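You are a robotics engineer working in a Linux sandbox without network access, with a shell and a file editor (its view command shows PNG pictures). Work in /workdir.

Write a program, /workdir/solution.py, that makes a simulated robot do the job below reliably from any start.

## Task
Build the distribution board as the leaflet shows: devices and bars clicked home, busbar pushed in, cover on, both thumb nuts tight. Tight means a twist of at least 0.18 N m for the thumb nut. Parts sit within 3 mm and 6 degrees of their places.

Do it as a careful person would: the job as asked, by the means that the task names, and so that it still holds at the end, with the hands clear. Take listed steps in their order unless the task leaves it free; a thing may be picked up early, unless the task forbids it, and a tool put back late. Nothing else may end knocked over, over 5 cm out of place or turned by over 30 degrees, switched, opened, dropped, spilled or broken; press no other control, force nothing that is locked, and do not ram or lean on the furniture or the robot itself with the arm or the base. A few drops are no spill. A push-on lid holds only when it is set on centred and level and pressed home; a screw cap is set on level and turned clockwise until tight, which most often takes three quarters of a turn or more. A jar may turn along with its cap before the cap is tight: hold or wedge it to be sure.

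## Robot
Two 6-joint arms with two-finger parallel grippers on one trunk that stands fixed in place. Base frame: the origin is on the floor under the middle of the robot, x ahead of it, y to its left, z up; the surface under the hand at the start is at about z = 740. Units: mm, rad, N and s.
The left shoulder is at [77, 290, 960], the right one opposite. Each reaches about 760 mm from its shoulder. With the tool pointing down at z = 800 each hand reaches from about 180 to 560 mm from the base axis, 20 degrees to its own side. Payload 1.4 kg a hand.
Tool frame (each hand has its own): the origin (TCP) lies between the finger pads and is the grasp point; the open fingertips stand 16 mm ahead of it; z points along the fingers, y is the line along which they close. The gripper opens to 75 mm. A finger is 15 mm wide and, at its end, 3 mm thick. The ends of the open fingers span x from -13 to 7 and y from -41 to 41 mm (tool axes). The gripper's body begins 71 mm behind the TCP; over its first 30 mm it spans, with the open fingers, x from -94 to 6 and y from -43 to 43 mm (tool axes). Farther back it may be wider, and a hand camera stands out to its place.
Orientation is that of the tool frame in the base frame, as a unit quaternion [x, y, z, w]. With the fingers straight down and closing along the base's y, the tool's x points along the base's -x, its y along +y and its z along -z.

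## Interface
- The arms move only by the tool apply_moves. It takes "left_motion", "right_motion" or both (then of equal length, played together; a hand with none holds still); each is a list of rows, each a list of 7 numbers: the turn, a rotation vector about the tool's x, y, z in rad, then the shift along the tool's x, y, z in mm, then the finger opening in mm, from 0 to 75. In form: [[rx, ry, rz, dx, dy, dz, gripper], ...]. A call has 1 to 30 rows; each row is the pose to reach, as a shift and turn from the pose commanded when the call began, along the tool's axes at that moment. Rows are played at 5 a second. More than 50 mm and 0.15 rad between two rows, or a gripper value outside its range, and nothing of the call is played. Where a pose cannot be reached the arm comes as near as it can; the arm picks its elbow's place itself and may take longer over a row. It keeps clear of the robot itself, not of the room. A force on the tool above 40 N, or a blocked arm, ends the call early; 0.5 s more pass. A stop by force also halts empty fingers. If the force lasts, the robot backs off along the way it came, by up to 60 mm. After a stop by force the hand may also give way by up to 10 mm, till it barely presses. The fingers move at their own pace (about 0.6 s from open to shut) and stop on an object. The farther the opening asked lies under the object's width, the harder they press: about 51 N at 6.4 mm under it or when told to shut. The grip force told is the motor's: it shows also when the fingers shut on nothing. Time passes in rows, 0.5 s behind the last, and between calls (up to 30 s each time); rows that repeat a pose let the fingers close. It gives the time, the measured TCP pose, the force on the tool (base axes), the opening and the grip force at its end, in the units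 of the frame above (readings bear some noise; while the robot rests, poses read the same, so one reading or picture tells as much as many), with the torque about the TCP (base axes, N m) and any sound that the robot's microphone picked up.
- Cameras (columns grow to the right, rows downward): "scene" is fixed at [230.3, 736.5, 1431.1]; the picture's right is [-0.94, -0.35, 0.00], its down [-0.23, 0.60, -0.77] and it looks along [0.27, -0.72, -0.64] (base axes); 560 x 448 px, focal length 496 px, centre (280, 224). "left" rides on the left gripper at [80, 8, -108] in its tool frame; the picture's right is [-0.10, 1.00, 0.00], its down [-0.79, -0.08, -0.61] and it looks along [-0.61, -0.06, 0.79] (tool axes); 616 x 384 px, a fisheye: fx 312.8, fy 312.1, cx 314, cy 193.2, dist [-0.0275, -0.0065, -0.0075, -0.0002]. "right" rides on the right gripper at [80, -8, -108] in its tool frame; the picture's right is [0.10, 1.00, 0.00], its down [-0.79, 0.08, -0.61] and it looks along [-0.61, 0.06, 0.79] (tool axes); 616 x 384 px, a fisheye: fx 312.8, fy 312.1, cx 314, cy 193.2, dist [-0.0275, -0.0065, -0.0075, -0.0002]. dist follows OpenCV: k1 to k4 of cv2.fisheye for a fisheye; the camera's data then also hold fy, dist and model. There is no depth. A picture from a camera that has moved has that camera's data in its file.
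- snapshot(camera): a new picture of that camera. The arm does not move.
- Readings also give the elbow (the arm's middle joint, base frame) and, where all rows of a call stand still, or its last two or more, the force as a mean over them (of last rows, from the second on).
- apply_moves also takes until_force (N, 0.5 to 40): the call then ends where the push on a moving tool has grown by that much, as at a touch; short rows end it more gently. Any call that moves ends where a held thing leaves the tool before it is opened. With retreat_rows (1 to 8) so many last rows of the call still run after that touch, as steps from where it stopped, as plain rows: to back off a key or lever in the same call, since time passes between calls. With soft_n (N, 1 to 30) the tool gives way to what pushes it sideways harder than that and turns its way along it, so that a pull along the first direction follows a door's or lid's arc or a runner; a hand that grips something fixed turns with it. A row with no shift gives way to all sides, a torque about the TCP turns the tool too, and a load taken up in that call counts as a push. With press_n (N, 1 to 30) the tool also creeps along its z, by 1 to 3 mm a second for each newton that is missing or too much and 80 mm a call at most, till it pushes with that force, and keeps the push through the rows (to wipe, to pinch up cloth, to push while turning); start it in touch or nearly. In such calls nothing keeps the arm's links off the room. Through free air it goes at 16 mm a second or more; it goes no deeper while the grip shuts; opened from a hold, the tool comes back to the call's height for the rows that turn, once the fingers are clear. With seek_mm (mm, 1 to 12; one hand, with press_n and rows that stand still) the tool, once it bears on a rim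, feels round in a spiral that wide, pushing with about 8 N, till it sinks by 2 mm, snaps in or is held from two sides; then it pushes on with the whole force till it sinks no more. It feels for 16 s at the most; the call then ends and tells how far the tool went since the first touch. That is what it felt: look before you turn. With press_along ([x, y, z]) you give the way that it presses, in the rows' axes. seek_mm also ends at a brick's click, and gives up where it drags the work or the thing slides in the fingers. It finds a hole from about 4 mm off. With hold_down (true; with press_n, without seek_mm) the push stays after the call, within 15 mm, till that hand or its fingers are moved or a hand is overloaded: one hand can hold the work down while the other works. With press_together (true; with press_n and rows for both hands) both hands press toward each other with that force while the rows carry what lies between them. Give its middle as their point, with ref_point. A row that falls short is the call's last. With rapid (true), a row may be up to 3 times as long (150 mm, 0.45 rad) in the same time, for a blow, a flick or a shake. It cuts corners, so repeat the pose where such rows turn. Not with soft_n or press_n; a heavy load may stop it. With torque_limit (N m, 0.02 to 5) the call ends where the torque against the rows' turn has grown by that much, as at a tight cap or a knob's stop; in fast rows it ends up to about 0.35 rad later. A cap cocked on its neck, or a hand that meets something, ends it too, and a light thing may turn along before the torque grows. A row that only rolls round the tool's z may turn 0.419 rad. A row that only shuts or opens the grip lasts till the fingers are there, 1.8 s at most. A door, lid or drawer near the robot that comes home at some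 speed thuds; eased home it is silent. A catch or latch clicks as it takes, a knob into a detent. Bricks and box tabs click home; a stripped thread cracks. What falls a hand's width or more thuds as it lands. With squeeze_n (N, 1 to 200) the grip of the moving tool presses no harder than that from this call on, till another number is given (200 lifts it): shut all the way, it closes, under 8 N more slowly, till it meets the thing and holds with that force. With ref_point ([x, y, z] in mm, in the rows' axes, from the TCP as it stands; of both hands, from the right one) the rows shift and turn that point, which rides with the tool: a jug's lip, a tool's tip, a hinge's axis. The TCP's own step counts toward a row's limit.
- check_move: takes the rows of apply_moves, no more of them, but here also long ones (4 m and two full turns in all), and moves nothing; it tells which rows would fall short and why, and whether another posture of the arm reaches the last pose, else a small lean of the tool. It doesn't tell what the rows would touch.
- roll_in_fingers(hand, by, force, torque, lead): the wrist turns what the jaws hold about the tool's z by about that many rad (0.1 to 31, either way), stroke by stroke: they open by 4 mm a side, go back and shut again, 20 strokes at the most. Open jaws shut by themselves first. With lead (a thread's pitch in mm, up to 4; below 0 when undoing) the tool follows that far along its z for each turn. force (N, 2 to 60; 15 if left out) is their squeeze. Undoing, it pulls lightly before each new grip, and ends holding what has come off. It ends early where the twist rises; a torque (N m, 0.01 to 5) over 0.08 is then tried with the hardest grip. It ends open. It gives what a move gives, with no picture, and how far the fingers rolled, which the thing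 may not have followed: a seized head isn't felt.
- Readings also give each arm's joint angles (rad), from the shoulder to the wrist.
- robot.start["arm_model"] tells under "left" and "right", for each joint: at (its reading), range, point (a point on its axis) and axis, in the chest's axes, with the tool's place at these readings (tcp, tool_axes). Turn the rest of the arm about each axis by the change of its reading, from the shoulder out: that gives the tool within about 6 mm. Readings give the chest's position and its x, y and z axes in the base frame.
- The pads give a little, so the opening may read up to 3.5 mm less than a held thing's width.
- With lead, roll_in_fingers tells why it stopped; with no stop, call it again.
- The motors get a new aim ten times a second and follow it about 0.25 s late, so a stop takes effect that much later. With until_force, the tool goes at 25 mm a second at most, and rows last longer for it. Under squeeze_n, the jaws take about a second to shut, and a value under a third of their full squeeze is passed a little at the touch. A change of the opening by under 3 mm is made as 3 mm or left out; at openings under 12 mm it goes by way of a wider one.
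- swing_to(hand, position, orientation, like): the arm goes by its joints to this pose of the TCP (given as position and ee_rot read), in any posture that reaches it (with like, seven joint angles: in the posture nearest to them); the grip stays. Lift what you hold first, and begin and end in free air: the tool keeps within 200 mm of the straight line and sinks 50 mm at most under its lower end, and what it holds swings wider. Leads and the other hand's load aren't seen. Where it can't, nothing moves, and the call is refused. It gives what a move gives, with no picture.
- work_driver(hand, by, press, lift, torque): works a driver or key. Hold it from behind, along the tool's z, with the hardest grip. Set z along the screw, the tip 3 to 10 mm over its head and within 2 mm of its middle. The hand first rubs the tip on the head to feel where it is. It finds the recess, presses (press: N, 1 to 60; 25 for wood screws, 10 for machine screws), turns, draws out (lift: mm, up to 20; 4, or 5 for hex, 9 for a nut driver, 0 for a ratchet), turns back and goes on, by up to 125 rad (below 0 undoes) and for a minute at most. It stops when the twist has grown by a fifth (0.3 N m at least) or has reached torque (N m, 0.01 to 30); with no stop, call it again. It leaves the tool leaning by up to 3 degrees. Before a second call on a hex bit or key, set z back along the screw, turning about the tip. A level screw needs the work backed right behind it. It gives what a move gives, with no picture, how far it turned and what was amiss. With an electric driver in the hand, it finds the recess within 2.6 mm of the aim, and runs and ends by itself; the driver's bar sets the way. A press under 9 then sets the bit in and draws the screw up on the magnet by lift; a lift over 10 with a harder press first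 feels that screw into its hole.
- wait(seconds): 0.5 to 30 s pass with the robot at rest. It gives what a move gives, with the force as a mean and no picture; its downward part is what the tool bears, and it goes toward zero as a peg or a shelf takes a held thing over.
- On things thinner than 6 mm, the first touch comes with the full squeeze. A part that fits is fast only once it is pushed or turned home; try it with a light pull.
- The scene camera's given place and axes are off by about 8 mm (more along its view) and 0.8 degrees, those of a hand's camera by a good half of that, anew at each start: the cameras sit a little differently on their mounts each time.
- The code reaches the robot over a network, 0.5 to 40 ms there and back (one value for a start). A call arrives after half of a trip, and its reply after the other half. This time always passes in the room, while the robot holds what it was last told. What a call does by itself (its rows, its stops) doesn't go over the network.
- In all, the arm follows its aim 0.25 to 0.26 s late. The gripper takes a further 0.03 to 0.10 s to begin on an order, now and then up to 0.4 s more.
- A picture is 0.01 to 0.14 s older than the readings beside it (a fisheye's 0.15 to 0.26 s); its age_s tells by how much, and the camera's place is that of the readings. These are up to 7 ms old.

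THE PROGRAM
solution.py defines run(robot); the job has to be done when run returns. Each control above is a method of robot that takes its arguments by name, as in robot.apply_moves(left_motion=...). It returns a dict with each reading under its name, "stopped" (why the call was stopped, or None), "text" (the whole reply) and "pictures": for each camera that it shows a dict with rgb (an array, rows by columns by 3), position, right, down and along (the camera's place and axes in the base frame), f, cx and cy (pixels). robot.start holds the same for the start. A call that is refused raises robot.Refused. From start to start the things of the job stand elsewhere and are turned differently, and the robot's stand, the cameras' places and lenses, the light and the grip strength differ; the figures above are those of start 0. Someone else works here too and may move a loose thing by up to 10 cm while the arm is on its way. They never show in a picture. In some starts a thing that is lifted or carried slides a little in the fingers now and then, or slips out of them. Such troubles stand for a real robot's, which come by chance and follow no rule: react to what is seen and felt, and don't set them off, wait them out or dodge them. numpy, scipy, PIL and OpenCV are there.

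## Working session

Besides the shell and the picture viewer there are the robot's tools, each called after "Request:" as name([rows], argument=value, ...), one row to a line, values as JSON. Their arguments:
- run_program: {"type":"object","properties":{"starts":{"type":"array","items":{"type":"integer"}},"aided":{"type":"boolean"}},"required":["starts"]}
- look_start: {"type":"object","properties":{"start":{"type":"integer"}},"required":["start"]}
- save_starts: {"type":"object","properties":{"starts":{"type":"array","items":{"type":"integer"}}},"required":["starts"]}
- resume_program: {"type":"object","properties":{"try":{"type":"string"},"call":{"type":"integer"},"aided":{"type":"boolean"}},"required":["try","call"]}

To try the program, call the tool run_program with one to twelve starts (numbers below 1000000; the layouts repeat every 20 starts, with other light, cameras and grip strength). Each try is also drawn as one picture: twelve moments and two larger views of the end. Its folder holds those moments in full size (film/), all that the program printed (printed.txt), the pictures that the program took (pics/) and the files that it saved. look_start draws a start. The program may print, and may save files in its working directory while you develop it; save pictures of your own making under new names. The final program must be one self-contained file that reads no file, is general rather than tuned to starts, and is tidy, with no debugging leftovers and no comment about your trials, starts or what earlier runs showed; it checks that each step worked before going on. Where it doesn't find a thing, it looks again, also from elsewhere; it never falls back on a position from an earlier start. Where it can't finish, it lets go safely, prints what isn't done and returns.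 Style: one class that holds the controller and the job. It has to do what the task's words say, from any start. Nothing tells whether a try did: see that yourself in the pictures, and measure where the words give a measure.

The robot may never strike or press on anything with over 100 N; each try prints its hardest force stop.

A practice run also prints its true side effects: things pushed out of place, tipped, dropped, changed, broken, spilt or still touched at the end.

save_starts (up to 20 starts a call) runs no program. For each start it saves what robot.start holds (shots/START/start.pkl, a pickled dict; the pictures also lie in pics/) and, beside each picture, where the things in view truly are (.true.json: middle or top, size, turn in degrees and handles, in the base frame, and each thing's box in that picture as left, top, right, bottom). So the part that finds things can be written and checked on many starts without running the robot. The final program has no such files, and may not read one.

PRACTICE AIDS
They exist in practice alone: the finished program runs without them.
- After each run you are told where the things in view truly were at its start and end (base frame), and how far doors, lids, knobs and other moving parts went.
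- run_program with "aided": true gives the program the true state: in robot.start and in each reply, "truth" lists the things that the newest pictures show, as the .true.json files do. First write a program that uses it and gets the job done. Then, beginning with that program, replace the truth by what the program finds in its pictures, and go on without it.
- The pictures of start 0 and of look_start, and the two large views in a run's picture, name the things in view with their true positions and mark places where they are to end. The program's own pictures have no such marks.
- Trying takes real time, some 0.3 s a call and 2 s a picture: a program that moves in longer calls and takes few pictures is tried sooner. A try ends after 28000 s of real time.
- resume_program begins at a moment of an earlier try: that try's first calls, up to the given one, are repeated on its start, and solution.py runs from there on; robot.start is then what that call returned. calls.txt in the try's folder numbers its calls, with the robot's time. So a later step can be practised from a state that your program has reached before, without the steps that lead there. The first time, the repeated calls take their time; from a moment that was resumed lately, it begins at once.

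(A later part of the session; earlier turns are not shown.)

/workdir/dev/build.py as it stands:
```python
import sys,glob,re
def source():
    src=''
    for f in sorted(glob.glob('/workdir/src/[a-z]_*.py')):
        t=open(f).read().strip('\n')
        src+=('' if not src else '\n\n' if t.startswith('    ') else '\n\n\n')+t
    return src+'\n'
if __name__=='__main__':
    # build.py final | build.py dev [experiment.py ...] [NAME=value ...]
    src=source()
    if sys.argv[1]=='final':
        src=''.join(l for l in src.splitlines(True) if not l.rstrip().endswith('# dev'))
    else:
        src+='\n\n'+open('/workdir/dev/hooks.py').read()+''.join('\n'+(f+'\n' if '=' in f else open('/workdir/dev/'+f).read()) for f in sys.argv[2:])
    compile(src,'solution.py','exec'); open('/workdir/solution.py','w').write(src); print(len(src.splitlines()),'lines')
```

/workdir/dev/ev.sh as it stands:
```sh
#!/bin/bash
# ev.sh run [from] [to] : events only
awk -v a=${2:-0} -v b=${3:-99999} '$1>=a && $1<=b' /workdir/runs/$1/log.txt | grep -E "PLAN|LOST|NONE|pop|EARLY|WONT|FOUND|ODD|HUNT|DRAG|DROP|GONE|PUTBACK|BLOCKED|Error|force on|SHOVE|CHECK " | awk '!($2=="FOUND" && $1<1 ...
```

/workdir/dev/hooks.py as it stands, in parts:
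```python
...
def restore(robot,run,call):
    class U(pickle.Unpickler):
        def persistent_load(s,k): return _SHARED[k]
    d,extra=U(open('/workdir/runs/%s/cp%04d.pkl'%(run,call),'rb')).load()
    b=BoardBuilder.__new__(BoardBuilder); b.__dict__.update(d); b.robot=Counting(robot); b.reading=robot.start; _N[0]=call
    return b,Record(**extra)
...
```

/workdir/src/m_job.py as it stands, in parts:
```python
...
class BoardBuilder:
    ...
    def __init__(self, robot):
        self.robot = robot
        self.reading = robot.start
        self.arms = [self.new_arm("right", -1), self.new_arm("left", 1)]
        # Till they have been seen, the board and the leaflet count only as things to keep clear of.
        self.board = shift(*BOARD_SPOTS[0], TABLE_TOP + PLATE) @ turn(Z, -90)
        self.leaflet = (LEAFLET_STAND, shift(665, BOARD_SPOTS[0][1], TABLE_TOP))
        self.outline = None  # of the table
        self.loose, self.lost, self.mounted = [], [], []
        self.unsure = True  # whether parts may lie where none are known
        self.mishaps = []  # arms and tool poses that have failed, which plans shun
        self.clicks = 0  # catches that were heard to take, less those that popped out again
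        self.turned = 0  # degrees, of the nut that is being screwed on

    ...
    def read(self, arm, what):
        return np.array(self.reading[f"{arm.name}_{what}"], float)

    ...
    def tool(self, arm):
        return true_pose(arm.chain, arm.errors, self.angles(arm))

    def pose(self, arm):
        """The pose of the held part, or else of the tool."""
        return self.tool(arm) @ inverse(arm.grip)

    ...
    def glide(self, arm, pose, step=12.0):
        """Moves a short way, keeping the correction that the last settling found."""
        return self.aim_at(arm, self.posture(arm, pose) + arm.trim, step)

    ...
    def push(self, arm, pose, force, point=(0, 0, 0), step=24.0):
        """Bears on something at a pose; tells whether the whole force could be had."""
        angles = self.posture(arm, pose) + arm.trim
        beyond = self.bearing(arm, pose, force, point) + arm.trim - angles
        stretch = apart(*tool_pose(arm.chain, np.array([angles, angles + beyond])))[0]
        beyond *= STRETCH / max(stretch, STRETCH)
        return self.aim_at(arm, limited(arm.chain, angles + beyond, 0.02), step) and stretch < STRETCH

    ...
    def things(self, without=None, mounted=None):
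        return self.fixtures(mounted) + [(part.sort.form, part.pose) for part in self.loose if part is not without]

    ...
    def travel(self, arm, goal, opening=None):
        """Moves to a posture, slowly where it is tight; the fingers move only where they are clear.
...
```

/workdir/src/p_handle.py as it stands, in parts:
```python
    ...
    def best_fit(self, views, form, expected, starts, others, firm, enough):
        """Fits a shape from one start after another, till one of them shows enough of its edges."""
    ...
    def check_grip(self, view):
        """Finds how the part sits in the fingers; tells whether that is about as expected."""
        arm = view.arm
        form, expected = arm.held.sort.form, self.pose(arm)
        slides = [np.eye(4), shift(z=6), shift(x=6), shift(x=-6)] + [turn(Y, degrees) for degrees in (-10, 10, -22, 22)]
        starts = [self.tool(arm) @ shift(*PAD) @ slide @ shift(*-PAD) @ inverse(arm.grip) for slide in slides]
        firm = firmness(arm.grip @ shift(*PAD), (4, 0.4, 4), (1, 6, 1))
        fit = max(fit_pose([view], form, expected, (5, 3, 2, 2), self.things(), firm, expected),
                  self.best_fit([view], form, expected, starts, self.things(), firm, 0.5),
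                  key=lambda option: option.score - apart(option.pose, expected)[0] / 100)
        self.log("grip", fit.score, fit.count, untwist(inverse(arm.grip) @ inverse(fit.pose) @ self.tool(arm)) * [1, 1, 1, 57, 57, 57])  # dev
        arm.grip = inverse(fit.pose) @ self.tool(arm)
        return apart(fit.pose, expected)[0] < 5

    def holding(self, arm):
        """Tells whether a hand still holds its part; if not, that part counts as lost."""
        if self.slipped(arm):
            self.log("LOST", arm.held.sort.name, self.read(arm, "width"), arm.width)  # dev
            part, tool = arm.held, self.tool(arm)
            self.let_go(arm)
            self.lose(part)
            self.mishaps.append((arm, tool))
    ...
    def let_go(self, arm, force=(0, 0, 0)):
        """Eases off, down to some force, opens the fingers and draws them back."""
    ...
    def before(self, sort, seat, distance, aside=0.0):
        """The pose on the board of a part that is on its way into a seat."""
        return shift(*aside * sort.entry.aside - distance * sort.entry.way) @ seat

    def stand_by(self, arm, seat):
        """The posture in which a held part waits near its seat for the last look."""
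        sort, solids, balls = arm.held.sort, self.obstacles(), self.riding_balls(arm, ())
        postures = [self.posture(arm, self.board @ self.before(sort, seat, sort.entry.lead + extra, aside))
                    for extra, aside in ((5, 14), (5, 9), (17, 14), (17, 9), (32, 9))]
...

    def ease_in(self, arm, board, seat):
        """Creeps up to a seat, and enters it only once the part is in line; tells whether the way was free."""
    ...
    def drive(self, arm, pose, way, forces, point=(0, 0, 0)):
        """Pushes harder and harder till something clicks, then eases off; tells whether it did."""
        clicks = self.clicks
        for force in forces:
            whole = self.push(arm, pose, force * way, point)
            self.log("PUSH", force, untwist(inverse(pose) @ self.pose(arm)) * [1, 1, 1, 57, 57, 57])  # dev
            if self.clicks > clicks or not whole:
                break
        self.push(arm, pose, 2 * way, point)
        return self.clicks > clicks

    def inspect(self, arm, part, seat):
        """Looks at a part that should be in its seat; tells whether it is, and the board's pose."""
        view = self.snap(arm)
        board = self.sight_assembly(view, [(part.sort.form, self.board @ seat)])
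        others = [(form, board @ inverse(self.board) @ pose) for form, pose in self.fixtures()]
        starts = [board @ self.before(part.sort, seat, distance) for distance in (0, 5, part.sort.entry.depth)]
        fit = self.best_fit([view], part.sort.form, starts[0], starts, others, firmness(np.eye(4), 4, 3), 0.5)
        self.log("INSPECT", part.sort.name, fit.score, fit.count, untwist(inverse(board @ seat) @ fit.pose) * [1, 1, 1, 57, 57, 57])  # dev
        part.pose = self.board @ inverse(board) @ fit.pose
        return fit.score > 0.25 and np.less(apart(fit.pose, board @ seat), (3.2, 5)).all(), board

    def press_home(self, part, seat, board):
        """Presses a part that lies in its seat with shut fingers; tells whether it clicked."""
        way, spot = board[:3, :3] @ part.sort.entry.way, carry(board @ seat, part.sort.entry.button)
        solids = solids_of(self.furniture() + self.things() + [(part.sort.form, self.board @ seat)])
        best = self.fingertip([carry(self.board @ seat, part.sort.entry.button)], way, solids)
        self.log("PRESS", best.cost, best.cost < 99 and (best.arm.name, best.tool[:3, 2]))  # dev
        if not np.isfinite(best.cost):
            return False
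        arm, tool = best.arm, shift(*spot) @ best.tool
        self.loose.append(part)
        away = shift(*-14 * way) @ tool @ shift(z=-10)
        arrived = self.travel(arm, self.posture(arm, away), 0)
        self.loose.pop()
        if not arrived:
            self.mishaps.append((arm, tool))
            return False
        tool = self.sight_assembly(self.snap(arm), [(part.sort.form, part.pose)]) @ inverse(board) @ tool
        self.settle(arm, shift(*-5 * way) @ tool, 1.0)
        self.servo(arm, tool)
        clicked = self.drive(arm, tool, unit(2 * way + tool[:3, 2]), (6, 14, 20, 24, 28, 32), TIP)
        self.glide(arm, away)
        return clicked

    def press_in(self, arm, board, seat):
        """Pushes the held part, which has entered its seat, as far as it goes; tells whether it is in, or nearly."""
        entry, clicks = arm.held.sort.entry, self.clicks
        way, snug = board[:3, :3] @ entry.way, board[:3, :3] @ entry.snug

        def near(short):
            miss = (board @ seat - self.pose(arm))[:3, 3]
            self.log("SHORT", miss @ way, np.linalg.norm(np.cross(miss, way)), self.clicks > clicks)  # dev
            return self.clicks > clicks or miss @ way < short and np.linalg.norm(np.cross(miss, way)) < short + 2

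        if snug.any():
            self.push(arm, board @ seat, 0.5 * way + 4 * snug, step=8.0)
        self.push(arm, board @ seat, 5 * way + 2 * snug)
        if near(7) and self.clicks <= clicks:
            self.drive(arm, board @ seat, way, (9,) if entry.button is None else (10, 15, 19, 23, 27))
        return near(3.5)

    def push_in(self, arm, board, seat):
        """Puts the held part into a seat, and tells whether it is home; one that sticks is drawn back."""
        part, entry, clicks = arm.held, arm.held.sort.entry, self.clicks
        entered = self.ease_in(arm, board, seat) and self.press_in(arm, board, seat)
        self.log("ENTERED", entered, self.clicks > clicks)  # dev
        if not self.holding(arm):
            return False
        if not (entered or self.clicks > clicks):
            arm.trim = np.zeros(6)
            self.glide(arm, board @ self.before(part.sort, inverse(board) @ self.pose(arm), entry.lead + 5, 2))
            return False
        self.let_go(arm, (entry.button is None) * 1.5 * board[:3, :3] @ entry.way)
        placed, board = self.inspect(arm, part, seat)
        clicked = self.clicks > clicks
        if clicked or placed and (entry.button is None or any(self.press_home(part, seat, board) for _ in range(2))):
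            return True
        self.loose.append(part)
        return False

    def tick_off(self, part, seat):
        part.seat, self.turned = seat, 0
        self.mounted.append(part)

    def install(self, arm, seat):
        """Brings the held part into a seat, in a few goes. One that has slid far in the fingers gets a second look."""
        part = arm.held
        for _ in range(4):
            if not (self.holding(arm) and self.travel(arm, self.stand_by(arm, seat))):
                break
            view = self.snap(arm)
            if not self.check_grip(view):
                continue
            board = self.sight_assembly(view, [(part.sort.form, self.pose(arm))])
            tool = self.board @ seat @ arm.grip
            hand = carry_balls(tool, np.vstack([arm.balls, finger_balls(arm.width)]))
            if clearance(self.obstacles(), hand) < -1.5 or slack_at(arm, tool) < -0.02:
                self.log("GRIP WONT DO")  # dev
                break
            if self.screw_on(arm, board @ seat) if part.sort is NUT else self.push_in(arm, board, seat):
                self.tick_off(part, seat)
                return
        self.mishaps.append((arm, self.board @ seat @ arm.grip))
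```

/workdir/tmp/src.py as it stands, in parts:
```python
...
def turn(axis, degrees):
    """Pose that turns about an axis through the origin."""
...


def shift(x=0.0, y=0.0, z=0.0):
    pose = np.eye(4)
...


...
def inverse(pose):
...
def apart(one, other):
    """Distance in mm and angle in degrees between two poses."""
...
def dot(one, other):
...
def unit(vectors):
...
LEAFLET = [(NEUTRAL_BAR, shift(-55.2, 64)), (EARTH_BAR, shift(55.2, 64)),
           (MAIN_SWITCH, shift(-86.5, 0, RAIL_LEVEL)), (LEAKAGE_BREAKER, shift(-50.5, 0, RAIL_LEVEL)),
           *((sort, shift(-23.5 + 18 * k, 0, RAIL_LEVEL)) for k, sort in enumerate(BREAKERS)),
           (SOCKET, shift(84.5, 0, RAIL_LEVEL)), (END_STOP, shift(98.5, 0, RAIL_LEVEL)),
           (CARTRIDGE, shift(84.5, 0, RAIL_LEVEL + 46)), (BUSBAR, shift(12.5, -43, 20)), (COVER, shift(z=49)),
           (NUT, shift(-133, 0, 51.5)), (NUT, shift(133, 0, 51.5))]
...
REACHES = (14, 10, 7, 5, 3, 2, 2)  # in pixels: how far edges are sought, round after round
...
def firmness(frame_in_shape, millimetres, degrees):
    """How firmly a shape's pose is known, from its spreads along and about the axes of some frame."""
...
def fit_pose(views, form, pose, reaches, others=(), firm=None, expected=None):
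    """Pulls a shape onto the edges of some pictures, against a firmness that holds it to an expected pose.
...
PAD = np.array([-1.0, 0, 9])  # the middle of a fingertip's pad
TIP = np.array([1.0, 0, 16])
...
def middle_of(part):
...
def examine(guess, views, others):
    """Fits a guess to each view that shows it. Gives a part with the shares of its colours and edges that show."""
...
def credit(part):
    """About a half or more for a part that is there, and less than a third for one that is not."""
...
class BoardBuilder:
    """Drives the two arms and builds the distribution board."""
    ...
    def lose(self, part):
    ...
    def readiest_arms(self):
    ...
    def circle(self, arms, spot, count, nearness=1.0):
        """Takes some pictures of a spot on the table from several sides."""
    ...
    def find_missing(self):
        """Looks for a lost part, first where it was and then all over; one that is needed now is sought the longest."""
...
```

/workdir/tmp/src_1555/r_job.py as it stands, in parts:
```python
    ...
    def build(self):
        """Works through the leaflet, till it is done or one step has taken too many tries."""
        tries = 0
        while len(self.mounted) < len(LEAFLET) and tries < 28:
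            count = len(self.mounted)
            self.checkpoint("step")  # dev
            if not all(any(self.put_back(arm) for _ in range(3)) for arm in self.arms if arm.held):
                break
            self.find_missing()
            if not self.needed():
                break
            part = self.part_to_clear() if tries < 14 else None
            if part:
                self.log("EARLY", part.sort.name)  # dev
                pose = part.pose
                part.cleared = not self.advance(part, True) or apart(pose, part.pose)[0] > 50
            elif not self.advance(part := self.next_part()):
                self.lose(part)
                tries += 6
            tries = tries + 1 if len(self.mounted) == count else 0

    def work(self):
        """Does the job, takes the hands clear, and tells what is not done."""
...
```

```bash
cd /workdir && python - <<'EOF'
def sub(path, old, new):
    s = open(path).read()
    assert s.count(old) == 1, (path, s.count(old), old)
    open(path, 'w').write(s.replace(old, new))
P='src/p_handle.py'
sub(P, '''        slides = [np.eye(4), shift(z=6), shift(x=6), shift(x=-6)] + [turn(Y, degrees) for degrees in (-10, 10, -22, 22)]
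        starts = [self.tool(arm) @ shift(*PAD) @ slide @ shift(*-PAD) @ inverse(arm.grip) for slide in slides]
        firm = firmness(arm.grip @ shift(*PAD), (4, 0.4, 4), (1, 6, 1))
        fit = max(fit_pose([view], form, expected, (5, 3, 2, 2), self.things(), firm, expected),
                  self.best_fit([view], form, expected, starts, self.things(), firm, 0.5),
                  key=lambda option: option.score - apart(option.pose, expected)[0] / 100)
''', '''        firm = firmness(arm.grip @ shift(*PAD), (4, 0.4, 4), (1, 6, 1))
        fits = [fit_pose([view], form, expected, (5, 3, 2, 2), self.things(), firm, expected)]

        def merit(option):
            """A fit counts less if it lies far off, or if it hides some of the edges that it has to explain."""
            shown = min(option.count / fits[0].count, 1)
            return option.score * shown ** 0.5 - np.dot(apart(option.pose, expected), (0.01, 0.005))

        for slide in np.eye(4), shift(z=6), shift(x=6), shift(x=-6), *(turn(Y, tilt) for tilt in (-10, 10, -22, 22)):
            start = self.tool(arm) @ shift(*PAD) @ slide @ shift(*-PAD) @ inverse(arm.grip)
            fits.append(fit_pose([view], form, start, REACHES, self.things(), firm, expected))
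            if merit(fits[-1]) > 0.45:
                break
        fit = max(fits, key=merit)
''')
sub(P, '''        clicks = self.clicks
        for force in forces:''', '''        for force in forces:''')
sub(P, '''            if self.clicks > clicks or not whole:
                break
        self.push(arm, pose, 2 * way, point)
        return self.clicks > clicks
''', '''            if self.clicks > 0 or not whole:
                break
        self.push(arm, pose, 2 * way, point)
''')
sub(P, '''eases off; tells whether it did."""''', '''eases off."""''')
sub(P, '''        clicked = self.drive(arm, tool, unit(2 * way + tool[:3, 2]), (6, 14, 20, 24, 28, 32), TIP)
        self.glide(arm, away)
        return clicked
''', '''        self.drive(arm, tool, unit(2 * way + tool[:3, 2]), (6, 14, 20, 24, 28, 32), TIP)
        self.glide(arm, away)
        return self.clicks > 0
''')
sub(P, '''tells whether it is, and the board's pose."""''', '''tells whether it shows near there, and the board's pose."""''')
sub(P, '''        starts = [board @ self.before(part.sort, seat, distance) for distance in (0, 5, part.sort.entry.depth)]
''', '''        starts = [board @ self.before(part.sort, seat, distance, aside)
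                  for distance, aside in ((0, 0), (5, 0), (part.sort.entry.depth, 0), (0, 6), (0, 12))]
''')
sub(P, '''        return fit.score > 0.25 and np.less(apart(fit.pose, board @ seat), (3.2, 5)).all(), board
''', '''        return fit.score > 0.25, board
''')
sub(P, '''        entry, clicks = arm.held.sort.entry, self.clicks
''', '''        entry = arm.held.sort.entry
''')
sub(P, '''np.linalg.norm(np.cross(miss, way)), self.clicks > clicks)  # dev
            return self.clicks > clicks or''', '''np.linalg.norm(np.cross(miss, way)), self.clicks > 0)  # dev
            return self.clicks > 0 or''')
sub(P, '''        if near(7) and self.clicks <= clicks:''', '''        if near(7) and self.clicks <= 0:''')
s=open(P).read()
a=s.index('    def push_in('); b=s.index('    def install(')
s=s[:a]+'''    def push_in(self, arm, board, seat):
        """Puts the held part into a seat, and tells whether it is home; one that sticks is drawn back."""
        part, entry = arm.held, arm.held.sort.entry
        entered = self.ease_in(arm, board, seat) and self.press_in(arm, board, seat)
        self.log("ENTERED", entered, self.clicks > 0)  # dev
        if not self.holding(arm):
            return self.clicks > 0
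        if not (entered or self.clicks > 0):
            arm.trim = np.zeros(6)
            self.glide(arm, board @ self.before(part.sort, inverse(board) @ self.pose(arm), entry.lead + 5, 2))
            return False
        self.let_go(arm, (entry.button is None) * 1.5 * board[:3, :3] @ entry.way)
        seen, board = self.inspect(arm, part, seat)
        placed = seen and np.less(apart(part.pose, self.board @ seat), (3.2, 5)).all()
        if self.clicks > 0:
            return True
        if placed and (entry.button is None or any(self.press_home(part, seat, board) for _ in range(2))):
            return True
        self.loose.append(part)
        if not seen:
            self.lose(part)
        return False

    def tick_off(self, part, seat):
        part.seat, self.turned, self.clicks = seat, 0, 0
        self.mounted.append(part)

    def check_last(self):
        """After a catch has popped, presses the part that was fitted last home again or, if it is gone, seeks it."""
        part, self.clicks = self.mounted[-1], 0
        part.pose = self.board @ part.seat
        views = list(self.circle(self.readiest_arms(), middle_of(part), 4, 0.8))
        self.mounted.pop()
        self.log("AUDIT", part.sort.name, len(views), views and examine(part, views, self.things()).edges, views and examine(part, views, self.things()).colours)  # dev
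        if views and credit(examine(part, views, self.things())) < 0.33:
            self.lose(part)
            return
        if part.sort.entry.button is not None:
            self.press_home(part, part.seat, self.board)
        self.tick_off(part, part.seat)

'''+s[b:]
open(P,'w').write(s)
sub(P, '''            if not (self.holding(arm) and self.travel(arm, self.stand_by(arm, seat))):
''', '''            if not (self.holding(arm) and self.travel(arm, self.stand_by(arm, seat))) or self.clicks < 0:
''')
sub('src/m_job.py', '''  # catches that were heard to take, less those that popped out again''', '''  # catches heard to take since the last part was fitted, less those heard to pop''')
R='src/r_job.py'
sub(R, '''        tries = 0
        while len(self.mounted) < len(LEAFLET) and tries < 28:
            count = len(self.mounted)
''', '''        done = tries = 0
        while len(self.mounted) < len(LEAFLET) and tries < 28:
''')
sub(R, '''                break
            self.find_missing()
''', '''                break
            if self.clicks < 0 and self.mounted:
                self.check_last()
            self.find_missing()
''')
sub(R, '''            tries = tries + 1 if len(self.mounted) == count else 0
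''', '''            done, tries = (len(self.mounted), 0) if len(self.mounted) > done else (done, tries + 1)
''')
EOF
grep -n "def settled" -A8 src/*.py; grep -n "def resting" -A4 src/*.py; grep -n "clicks" src/*.py; sed -n '1,12p' runs/048_start365/calls.txt; sed -n '1024,1030p' runs/048_start365/calls.txt | cut -c1-150
```

```text
src/e_detect.py:186:def settled(sort, pose):
src/e_detect.py-187-    return grounded(sort, pose) if resting(sort, pose) else pose
src/e_detect.py-188-
src/e_detect.py-189-
src/e_detect.py-190-def middle_of(part):
src/e_detect.py-191-    return carry(part.pose, part.sort.middle)
src/e_detect.py-192-
src/e_detect.py-193-
src/e_detect.py-194-def righted(guess):
src/e_detect.py:182:def resting(sort, pose):
src/e_detect.py-183-    return np.less(apart(grounded(sort, pose), pose), (5, 8)).all()
src/e_detect.py-184-
src/e_detect.py-185-
src/e_detect.py-186-def settled(sort, pose):
src/m_job.py:59:        self.clicks = 0  # catches heard to take since the last part was fitted, less those heard to pop
src/m_job.py:79:        self.clicks += ("snap" in sounds or "click" in sounds) - ("pop" in sounds)
src/p_handle.py:224:        """Pushes harder and harder till something clicks, then eases off."""
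src/p_handle.py:228:            if self.clicks > 0 or not whole:
src/p_handle.py:265:        return self.clicks > 0
src/p_handle.py:274:            self.log("SHORT", miss @ way, np.linalg.norm(np.cross(miss, way)), self.clicks > 0)  # dev
src/p_handle.py:275:            return self.clicks > 0 or miss @ way < short and np.linalg.norm(np.cross(miss, way)) < short + 2
src/p_handle.py:280:        if near(7) and self.clicks <= 0:
src/p_handle.py:288:        self.log("ENTERED", entered, self.clicks > 0)  # dev
src/p_handle.py:290:            return self.clicks > 0
src/p_handle.py:291:        if not (entered or self.clicks > 0):
src/p_handle.py:298:        if self.clicks > 0:
src/p_handle.py:308:        part.seat, self.turned, self.clicks = seat, 0, 0
src/p_handle.py:313:        part, self.clicks = self.mounted[-1], 0
src/p_handle.py:329:            if not (self.holding(arm) and self.travel(arm, self.stand_by(arm, seat))) or self.clicks < 0:
src/r_job.py:51:            if self.clicks < 0 and self.mounted:
1 2.4 s apply_moves
2 3.1 s apply_moves
3 4.2 s apply_moves
4 5.3 s apply_moves
5 6.1 s apply_moves
6 6.1 s snapshot
7 8.0 s apply_moves
8 9.2 s apply_moves
9 9.9 s apply_moves
10 9.9 s snapshot
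11 12.3 s apply_moves
12 13.0 s apply_moves
1024 1236.2 s apply_moves
1025 1237.0 s apply_moves
1026 1237.0 s snapshot
1027 1239.9 s apply_moves
1028 1240.6 s apply_moves
1029 1240.7 s snapshot
1030 1242.1 s apply_moves
```

```bash
cd /workdir && python - <<'EOF'
def sub(path, old, new):
    s = open(path).read()
    assert s.count(old) == 1, (path, s.count(old), old)
    open(path, 'w').write(s.replace(old, new))
P='src/p_handle.py'
sub(P, '''            self.lose(part)
            return
        if part.sort.entry.button is not None:
            self.press_home(part, part.seat, self.board)
        self.tick_off(part, part.seat)
''', '''            self.lose(part)
            self.find_missing()
        else:
            if part.sort.entry.button is not None:
                self.press_home(part, part.seat, self.board)
            self.tick_off(part, part.seat)
''')
sub('src/r_job.py', '''            if self.clicks < 0 and self.mounted:
                self.check_last()
            self.find_missing()
''', '''            self.find_missing()
            if self.clicks < 0 and self.mounted:
                self.check_last()
''')
EOF
cat > dev/res2.py <<'EOF'
def run(robot):
    b,_=restore(robot,RUN,CALL)
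    b.clicks=0; BoardBuilder.look_round=lambda s:True
    if LOSE: b.lose(b.loose[-1])
    del LEAFLET[UPTO:]
    b.loose=[p for p in b.loose]
    b.work()
EOF
python - <<'EOF'
s=open('/workdir/dev/res2.py').read()
s=s.replace("    del LEAFLET[UPTO:]\n    b.loose=[p for p in b.loose]\n","    tick=BoardBuilder.tick_off\n    def stop(self,p,s):\n        tick(self,p,s)\n        if len(self.mounted)>=UPTO: raise ValueError('enough')\n    BoardBuilder.tick_off=stop\n")
open('/workdir/dev/res2.py','w').write(s)
EOF
sed -i 's/|PUTBACK|/|PUTBACK|AUDIT|/' dev/ev.sh
python dev/build.py dev res2.py "RUN='048_start365'" CALL=1026 LOSE=0 UPTO=12 LIMIT=2200
```

```text
2566 lines
```

Request:
resume_program(try="048_start365", call=1026)

```text
start 365: the program ran to its end; ended at 1460 s after 189 calls; force stops 0; side effects: none; picture: runs/049_start365/film.png
truly, at the start (base frame, mm): comb busbar middle [330.0, -195.0, 747.0], turned -178.0 degrees; board cover middle [550.0, -487.0, 751.0], turned -169.0 degrees; main switch middle [263.0, 238.0, 758.0], turned -148.0 degrees; earth leakage breaker middle [334.0, 378.0, 758.0], turned 95.0 degrees; circuit breaker middle [541.0, 323.0, 777.0], turned -67.0 degrees; circuit breaker middle [496.0, 123.0, 777.0], turned -105.0 degrees; circuit breaker middle [376.0, 164.0, 777.0], turned -58.0 degrees; circuit breaker middle [518.0, 191.0, 777.0], turned -84.0 degrees; circuit breaker middle [437.0, 237.0, 777.0], turned -105.0 degrees; circuit breaker middle [621.0, 207.0, 777.0], turned -88.0 degrees; arrester socket middle [716.0, -308.0, 749.0], turned 174.0 degrees; end stop middle [313.0, -378.0, 745.0], turned -116.0 degrees; arrester cartridge middle [321.0, -85.0, 747.0], turned 64.0 degrees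; neutral bar middle [633.0, 107.0, 747.0], turned 93.0 degrees; earth bar middle [627.0, 283.0, 747.0], turned 86.0 degrees; thumb nut middle [633.0, -180.0, 746.0], turned -66.0 degrees
truly, at the end (base frame, mm): comb busbar middle [330.0, -195.0, 747.0], turned -178.0 degrees; board cover middle [550.0, -487.0, 751.0], turned -169.0 degrees; main switch middle [495.0, 6.0, 788.0], turned -90.0 degrees; earth leakage breaker middle [495.0, -30.0, 788.0], turned -90.0 degrees; circuit breaker middle [495.0, -57.0, 788.0], turned -90.0 degrees; circuit breaker middle [495.0, -75.0, 788.0], turned -90.0 degrees; circuit breaker middle [495.0, -93.0, 788.0], turned -90.0 degrees; circuit breaker middle [495.0, -111.0, 788.0], turned -90.0 degrees; circuit breaker middle [495.0, -129.0, 788.0], turned -90.0 degrees; circuit breaker middle [495.0, -147.0, 788.0], turned -90.0 degrees; arrester socket middle [495.0, -165.0, 782.0], turned -90.0 degrees; end stop middle [495.0, -179.0, 768.0], turned -90.0 degrees; arrester cartridge middle [321.0, -85.0, 747.0], turned 64.0 degrees; earth bar middle [559.0, -135.0, 759.0], turned 90.0 degrees; thumb nut middle [633.0, -180.0, 746.0], turned -66.0 degrees; thumb nut middle [530.0, -303.0, 746.0], turned 169.0 degrees
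Traceback (most recent call last):
  File "solution.py", line 2486, in work
    self.build()
    ~~~~~~~~~~^^
  File "solution.py", line 2477, in build
    elif not self.advance(part := self.next_part()):
             ~~~~~~~~~~~~^^^^^^^^^^^^^^^^^^^^^^^^^^
  File "solution.py", line 2439, in advance
    self.install(move.arm, move.seat)
    ~~~~~~~~~~~~^^^^^^^^^^^^^^^^^^^^^
  File "solution.py", line 2284, in install
    self.tick_off(part, seat)
    ~~~~~~~~~~~~~^^^^^^^^^^^^
  File "solution.py", line 2554, in stop
    if len(self.mounted)>=UPTO: raise ValueError('enough')
                                ^^^^^^^^^^^^^^^^^^^^^^^^^^
ValueError: enough
Stopped: enough
Not done: arrester cartridge
Not done: busbar
Not done: cover
Not done: thumb nut
Not done: thumb nut
```

```bash
cd /workdir && grep -E "PLAN|LOST|FOUND|AUDIT|PUTBACK|heard|INSPECT|PRESS|grip|aim |GONE|HUNT|SEARCH|BLOCK|DRAG" runs/049_start365/log.txt | sed -E 's/ +/ /g; s/real.*//; s/#.*heard/heard/' | cut -c1-130
```

```text
1237.0 PLAN arrester socket right 2.89 w 44.00 lean 1.61 0.00 skew 0 at [ 484. -169. 781.] seat 
1240.8 aim inf 2.44 1.67
1251.5 heard: pop
1259.1 grip 0.37 265.00 [-7.44 0.09 -0.7 0.47 -3.45 0.34]
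1265.4 PUTBACK arrester socket True
1265.4 SEARCH 0 ['arrester socket']
1297.1 FOUND arrester socket [ 364.08 -281.1 771. ] [0. 0. 1.] 0.38 0.56
1309.7 AUDIT green breaker 4 0.14 -0.55
1309.7 SEARCH 0 ['green breaker']
1333.1 FOUND green breaker [ 340.59 -297.64 777.5 ] [0. 0. 1.] 0.51 0.52
1333.1 PLAN green breaker right 6.55 w 44.60 lean 5.00 5.00 skew 0 at [ 341. -298. 778.] seat 
1345.5 aim 0.35 0.90 0.35
1359.7 grip 0.50 157.50 [ 0.73 -0. -0.76 0.02 -0.09 -0.39]
1372.7 heard: snap
1377.7 INSPECT green breaker 0.66 117.00 [-0.12 0.62 0.68 0.78 0.15 0.37]
1377.7 PLAN arrester socket right 4.22 w 44.00 lean 30.00 30.00 skew 0 at [ 364. -281. 771.] seat 
1384.1 aim 1.89 2.86 1.73
1398.7 grip 0.25 101.50 [-3.1 -0.06 0.92 0.17 2.37 0.03]
1410.6 heard: snap
1415.4 INSPECT arrester socket 0.44 123.00 [ 0.64 -0.49 0.27 -0.86 -0.09 -0.23]
1415.4 PLAN end stop right 5.76 w 52.00 lean 35.00 55.00 skew 0 at [ 295. -388. 745.] seat 
1420.6 aim 1.91 3.05 5.14
1437.5 grip 0.48 64.50 [-1.05 -0.07 -0.66 0.01 1.1 0. ]
1450.8 heard: snap
1456.0 INSPECT end stop 0.66 66.00 [ 0.49 0.05 -0.6 0.07 -0.07 0.29]
```

```bash
cd /workdir && python dev/build.py dev res2.py "RUN='048_start365'" CALL=1026 LOSE=1 UPTO=11 LIMIT=2200
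```

```text
2566 lines
```

Request:
resume_program(try="048_start365", call=1026)

```text
start 365: the program ran to its end; ended at 1362 s after 85 calls; force stops 0; side effects: none; picture: runs/050_start365/film.png
truly, at the start (base frame, mm): comb busbar middle [330.0, -195.0, 747.0], turned -178.0 degrees; board cover middle [550.0, -487.0, 751.0], turned -169.0 degrees; main switch middle [263.0, 238.0, 758.0], turned -148.0 degrees; earth leakage breaker middle [334.0, 378.0, 758.0], turned 95.0 degrees; circuit breaker middle [541.0, 323.0, 777.0], turned -67.0 degrees; circuit breaker middle [496.0, 123.0, 777.0], turned -105.0 degrees; circuit breaker middle [376.0, 164.0, 777.0], turned -58.0 degrees; circuit breaker middle [518.0, 191.0, 777.0], turned -84.0 degrees; circuit breaker middle [437.0, 237.0, 777.0], turned -105.0 degrees; circuit breaker middle [621.0, 207.0, 777.0], turned -88.0 degrees; arrester socket middle [716.0, -308.0, 749.0], turned 174.0 degrees; end stop middle [313.0, -378.0, 745.0], turned -116.0 degrees; arrester cartridge middle [321.0, -85.0, 747.0], turned 64.0 degrees; neutral bar middle [633.0, 107.0, 747.0], turned 93.0 degrees; earth bar middle [627.0, 283.0, 747.0], turned 86.0 degrees; thumb nut middle [633.0, -180.0, 746.0], turned -66.0 degrees
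truly, at the end (base frame, mm): comb busbar middle [330.0, -195.0, 747.0], turned -178.0 degrees; board cover middle [550.0, -487.0, 751.0], turned -169.0 degrees; main switch middle [495.0, 6.0, 788.0], turned -90.0 degrees; earth leakage breaker middle [495.0, -30.0, 788.0], turned -90.0 degrees; circuit breaker middle [495.0, -57.0, 788.0], turned -90.0 degrees; circuit breaker middle [495.0, -75.0, 788.0], turned -90.0 degrees; circuit breaker middle [495.0, -93.0, 788.0], turned -90.0 degrees; circuit breaker middle [495.0, -111.0, 788.0], turned -90.0 degrees; circuit breaker middle [495.0, -129.0, 788.0], turned -90.0 degrees; circuit breaker middle [495.0, -147.0, 788.0], turned -89.0 degrees; arrester socket middle [495.0, -165.0, 782.0], turned -90.0 degrees; end stop middle [313.0, -378.0, 745.0], turned -116.0 degrees; arrester cartridge middle [321.0, -85.0, 747.0], turned 64.0 degrees; neutral bar middle [559.0, -25.0, 759.0], turned 90.0 degrees; earth bar middle [559.0, -135.0, 759.0], turned 90.0 degrees; thumb nut middle [633.0, -180.0, 746.0], turned -66.0 degrees
Traceback (most recent call last):
  File "solution.py", line 2486, in work
    self.build()
    ~~~~~~~~~~^^
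  File "solution.py", line 2477, in build
    elif not self.advance(part := self.next_part()):
             ~~~~~~~~~~~~^^^^^^^^^^^^^^^^^^^^^^^^^^
  File "solution.py", line 2439, in advance
    self.install(move.arm, move.seat)
    ~~~~~~~~~~~~^^^^^^^^^^^^^^^^^^^^^
  File "solution.py", line 2284, in install
    self.tick_off(part, seat)
    ~~~~~~~~~~~~~^^^^^^^^^^^^
  File "solution.py", line 2554, in stop
    if len(self.mounted)>=UPTO: raise ValueError('enough')
                                ^^^^^^^^^^^^^^^^^^^^^^^^^^
ValueError: enough
Stopped: enough
Not done: end stop
Not done: arrester cartridge
Not done: busbar
Not done: cover
Not done: thumb nut
Not done: thumb nut
```

```bash
cd /workdir && grep -E "PLAN|LOST|FOUND|AUDIT|PUTBACK|heard|INSPECT|PRESS|grip|aim |GONE|HUNT|SEARCH|BLOCK|DRAG|ODD|refit" runs/050_start365/log.txt | sed -E 's/ +/ /g; s/real.*//; s/#.*heard/heard/' | cut -c1-130
```

```text
1237.0 SEARCH 0 ['arrester socket']
1263.1 HUNT [ 484.16 -169.47 781.3 ] True
1291.7 FOUND arrester socket [ 482.98 -186.71 781.95] [ 0.01 -0. 1. ] 0.46 0.05
1291.7 PLAN arrester socket right 8.522731 w 44.00 lean 39.38 40.00 skew 0 at [ 483. -187. 782.] [ 340. -300. 740.] 
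1299.3 refit arrester socket 0.44 -0.05 170.00 [ 0.73 -0.21 -1.59] 0.55
1299.3 aim 0.23 0.82 2.10
1317.0 grip 0.55 100.50 [-0.58 0.13 -0.3 -0.3 -2.19 0.14]
1323.4 PLAN arrester socket right 1.51 w 44.00 lean 5.00 5.00 skew 0 at [ 339. -298. 771.] seat 
1326.3 refit arrester socket 0.53 0.93 259.50 [0.21 1.73 0.49] 0.11
1326.3 aim 0.20 0.96 1.77
1340.8 grip 0.35 201.50 [ 0.41 -0.02 -0.84 0.11 0.17 -0.07]
1353.5 heard: snap
1358.5 INSPECT arrester socket 0.42 85.50 [ 1.12 -0.08 -0.04 -0.34 -0.84 0.02]
```

```bash
cd /workdir && python dev/build.py final && python dev/unused.py | grep -v "self$"; awk 'length>120' solution.py; cp solution.py tmp/final_1840.py; rm -rf tmp/src_1840; cp -r src tmp/src_1840; python dev/build.py dev LIMIT=3400
```

```text
2457 lines
unused function run
unused function __init__
2547 lines
```

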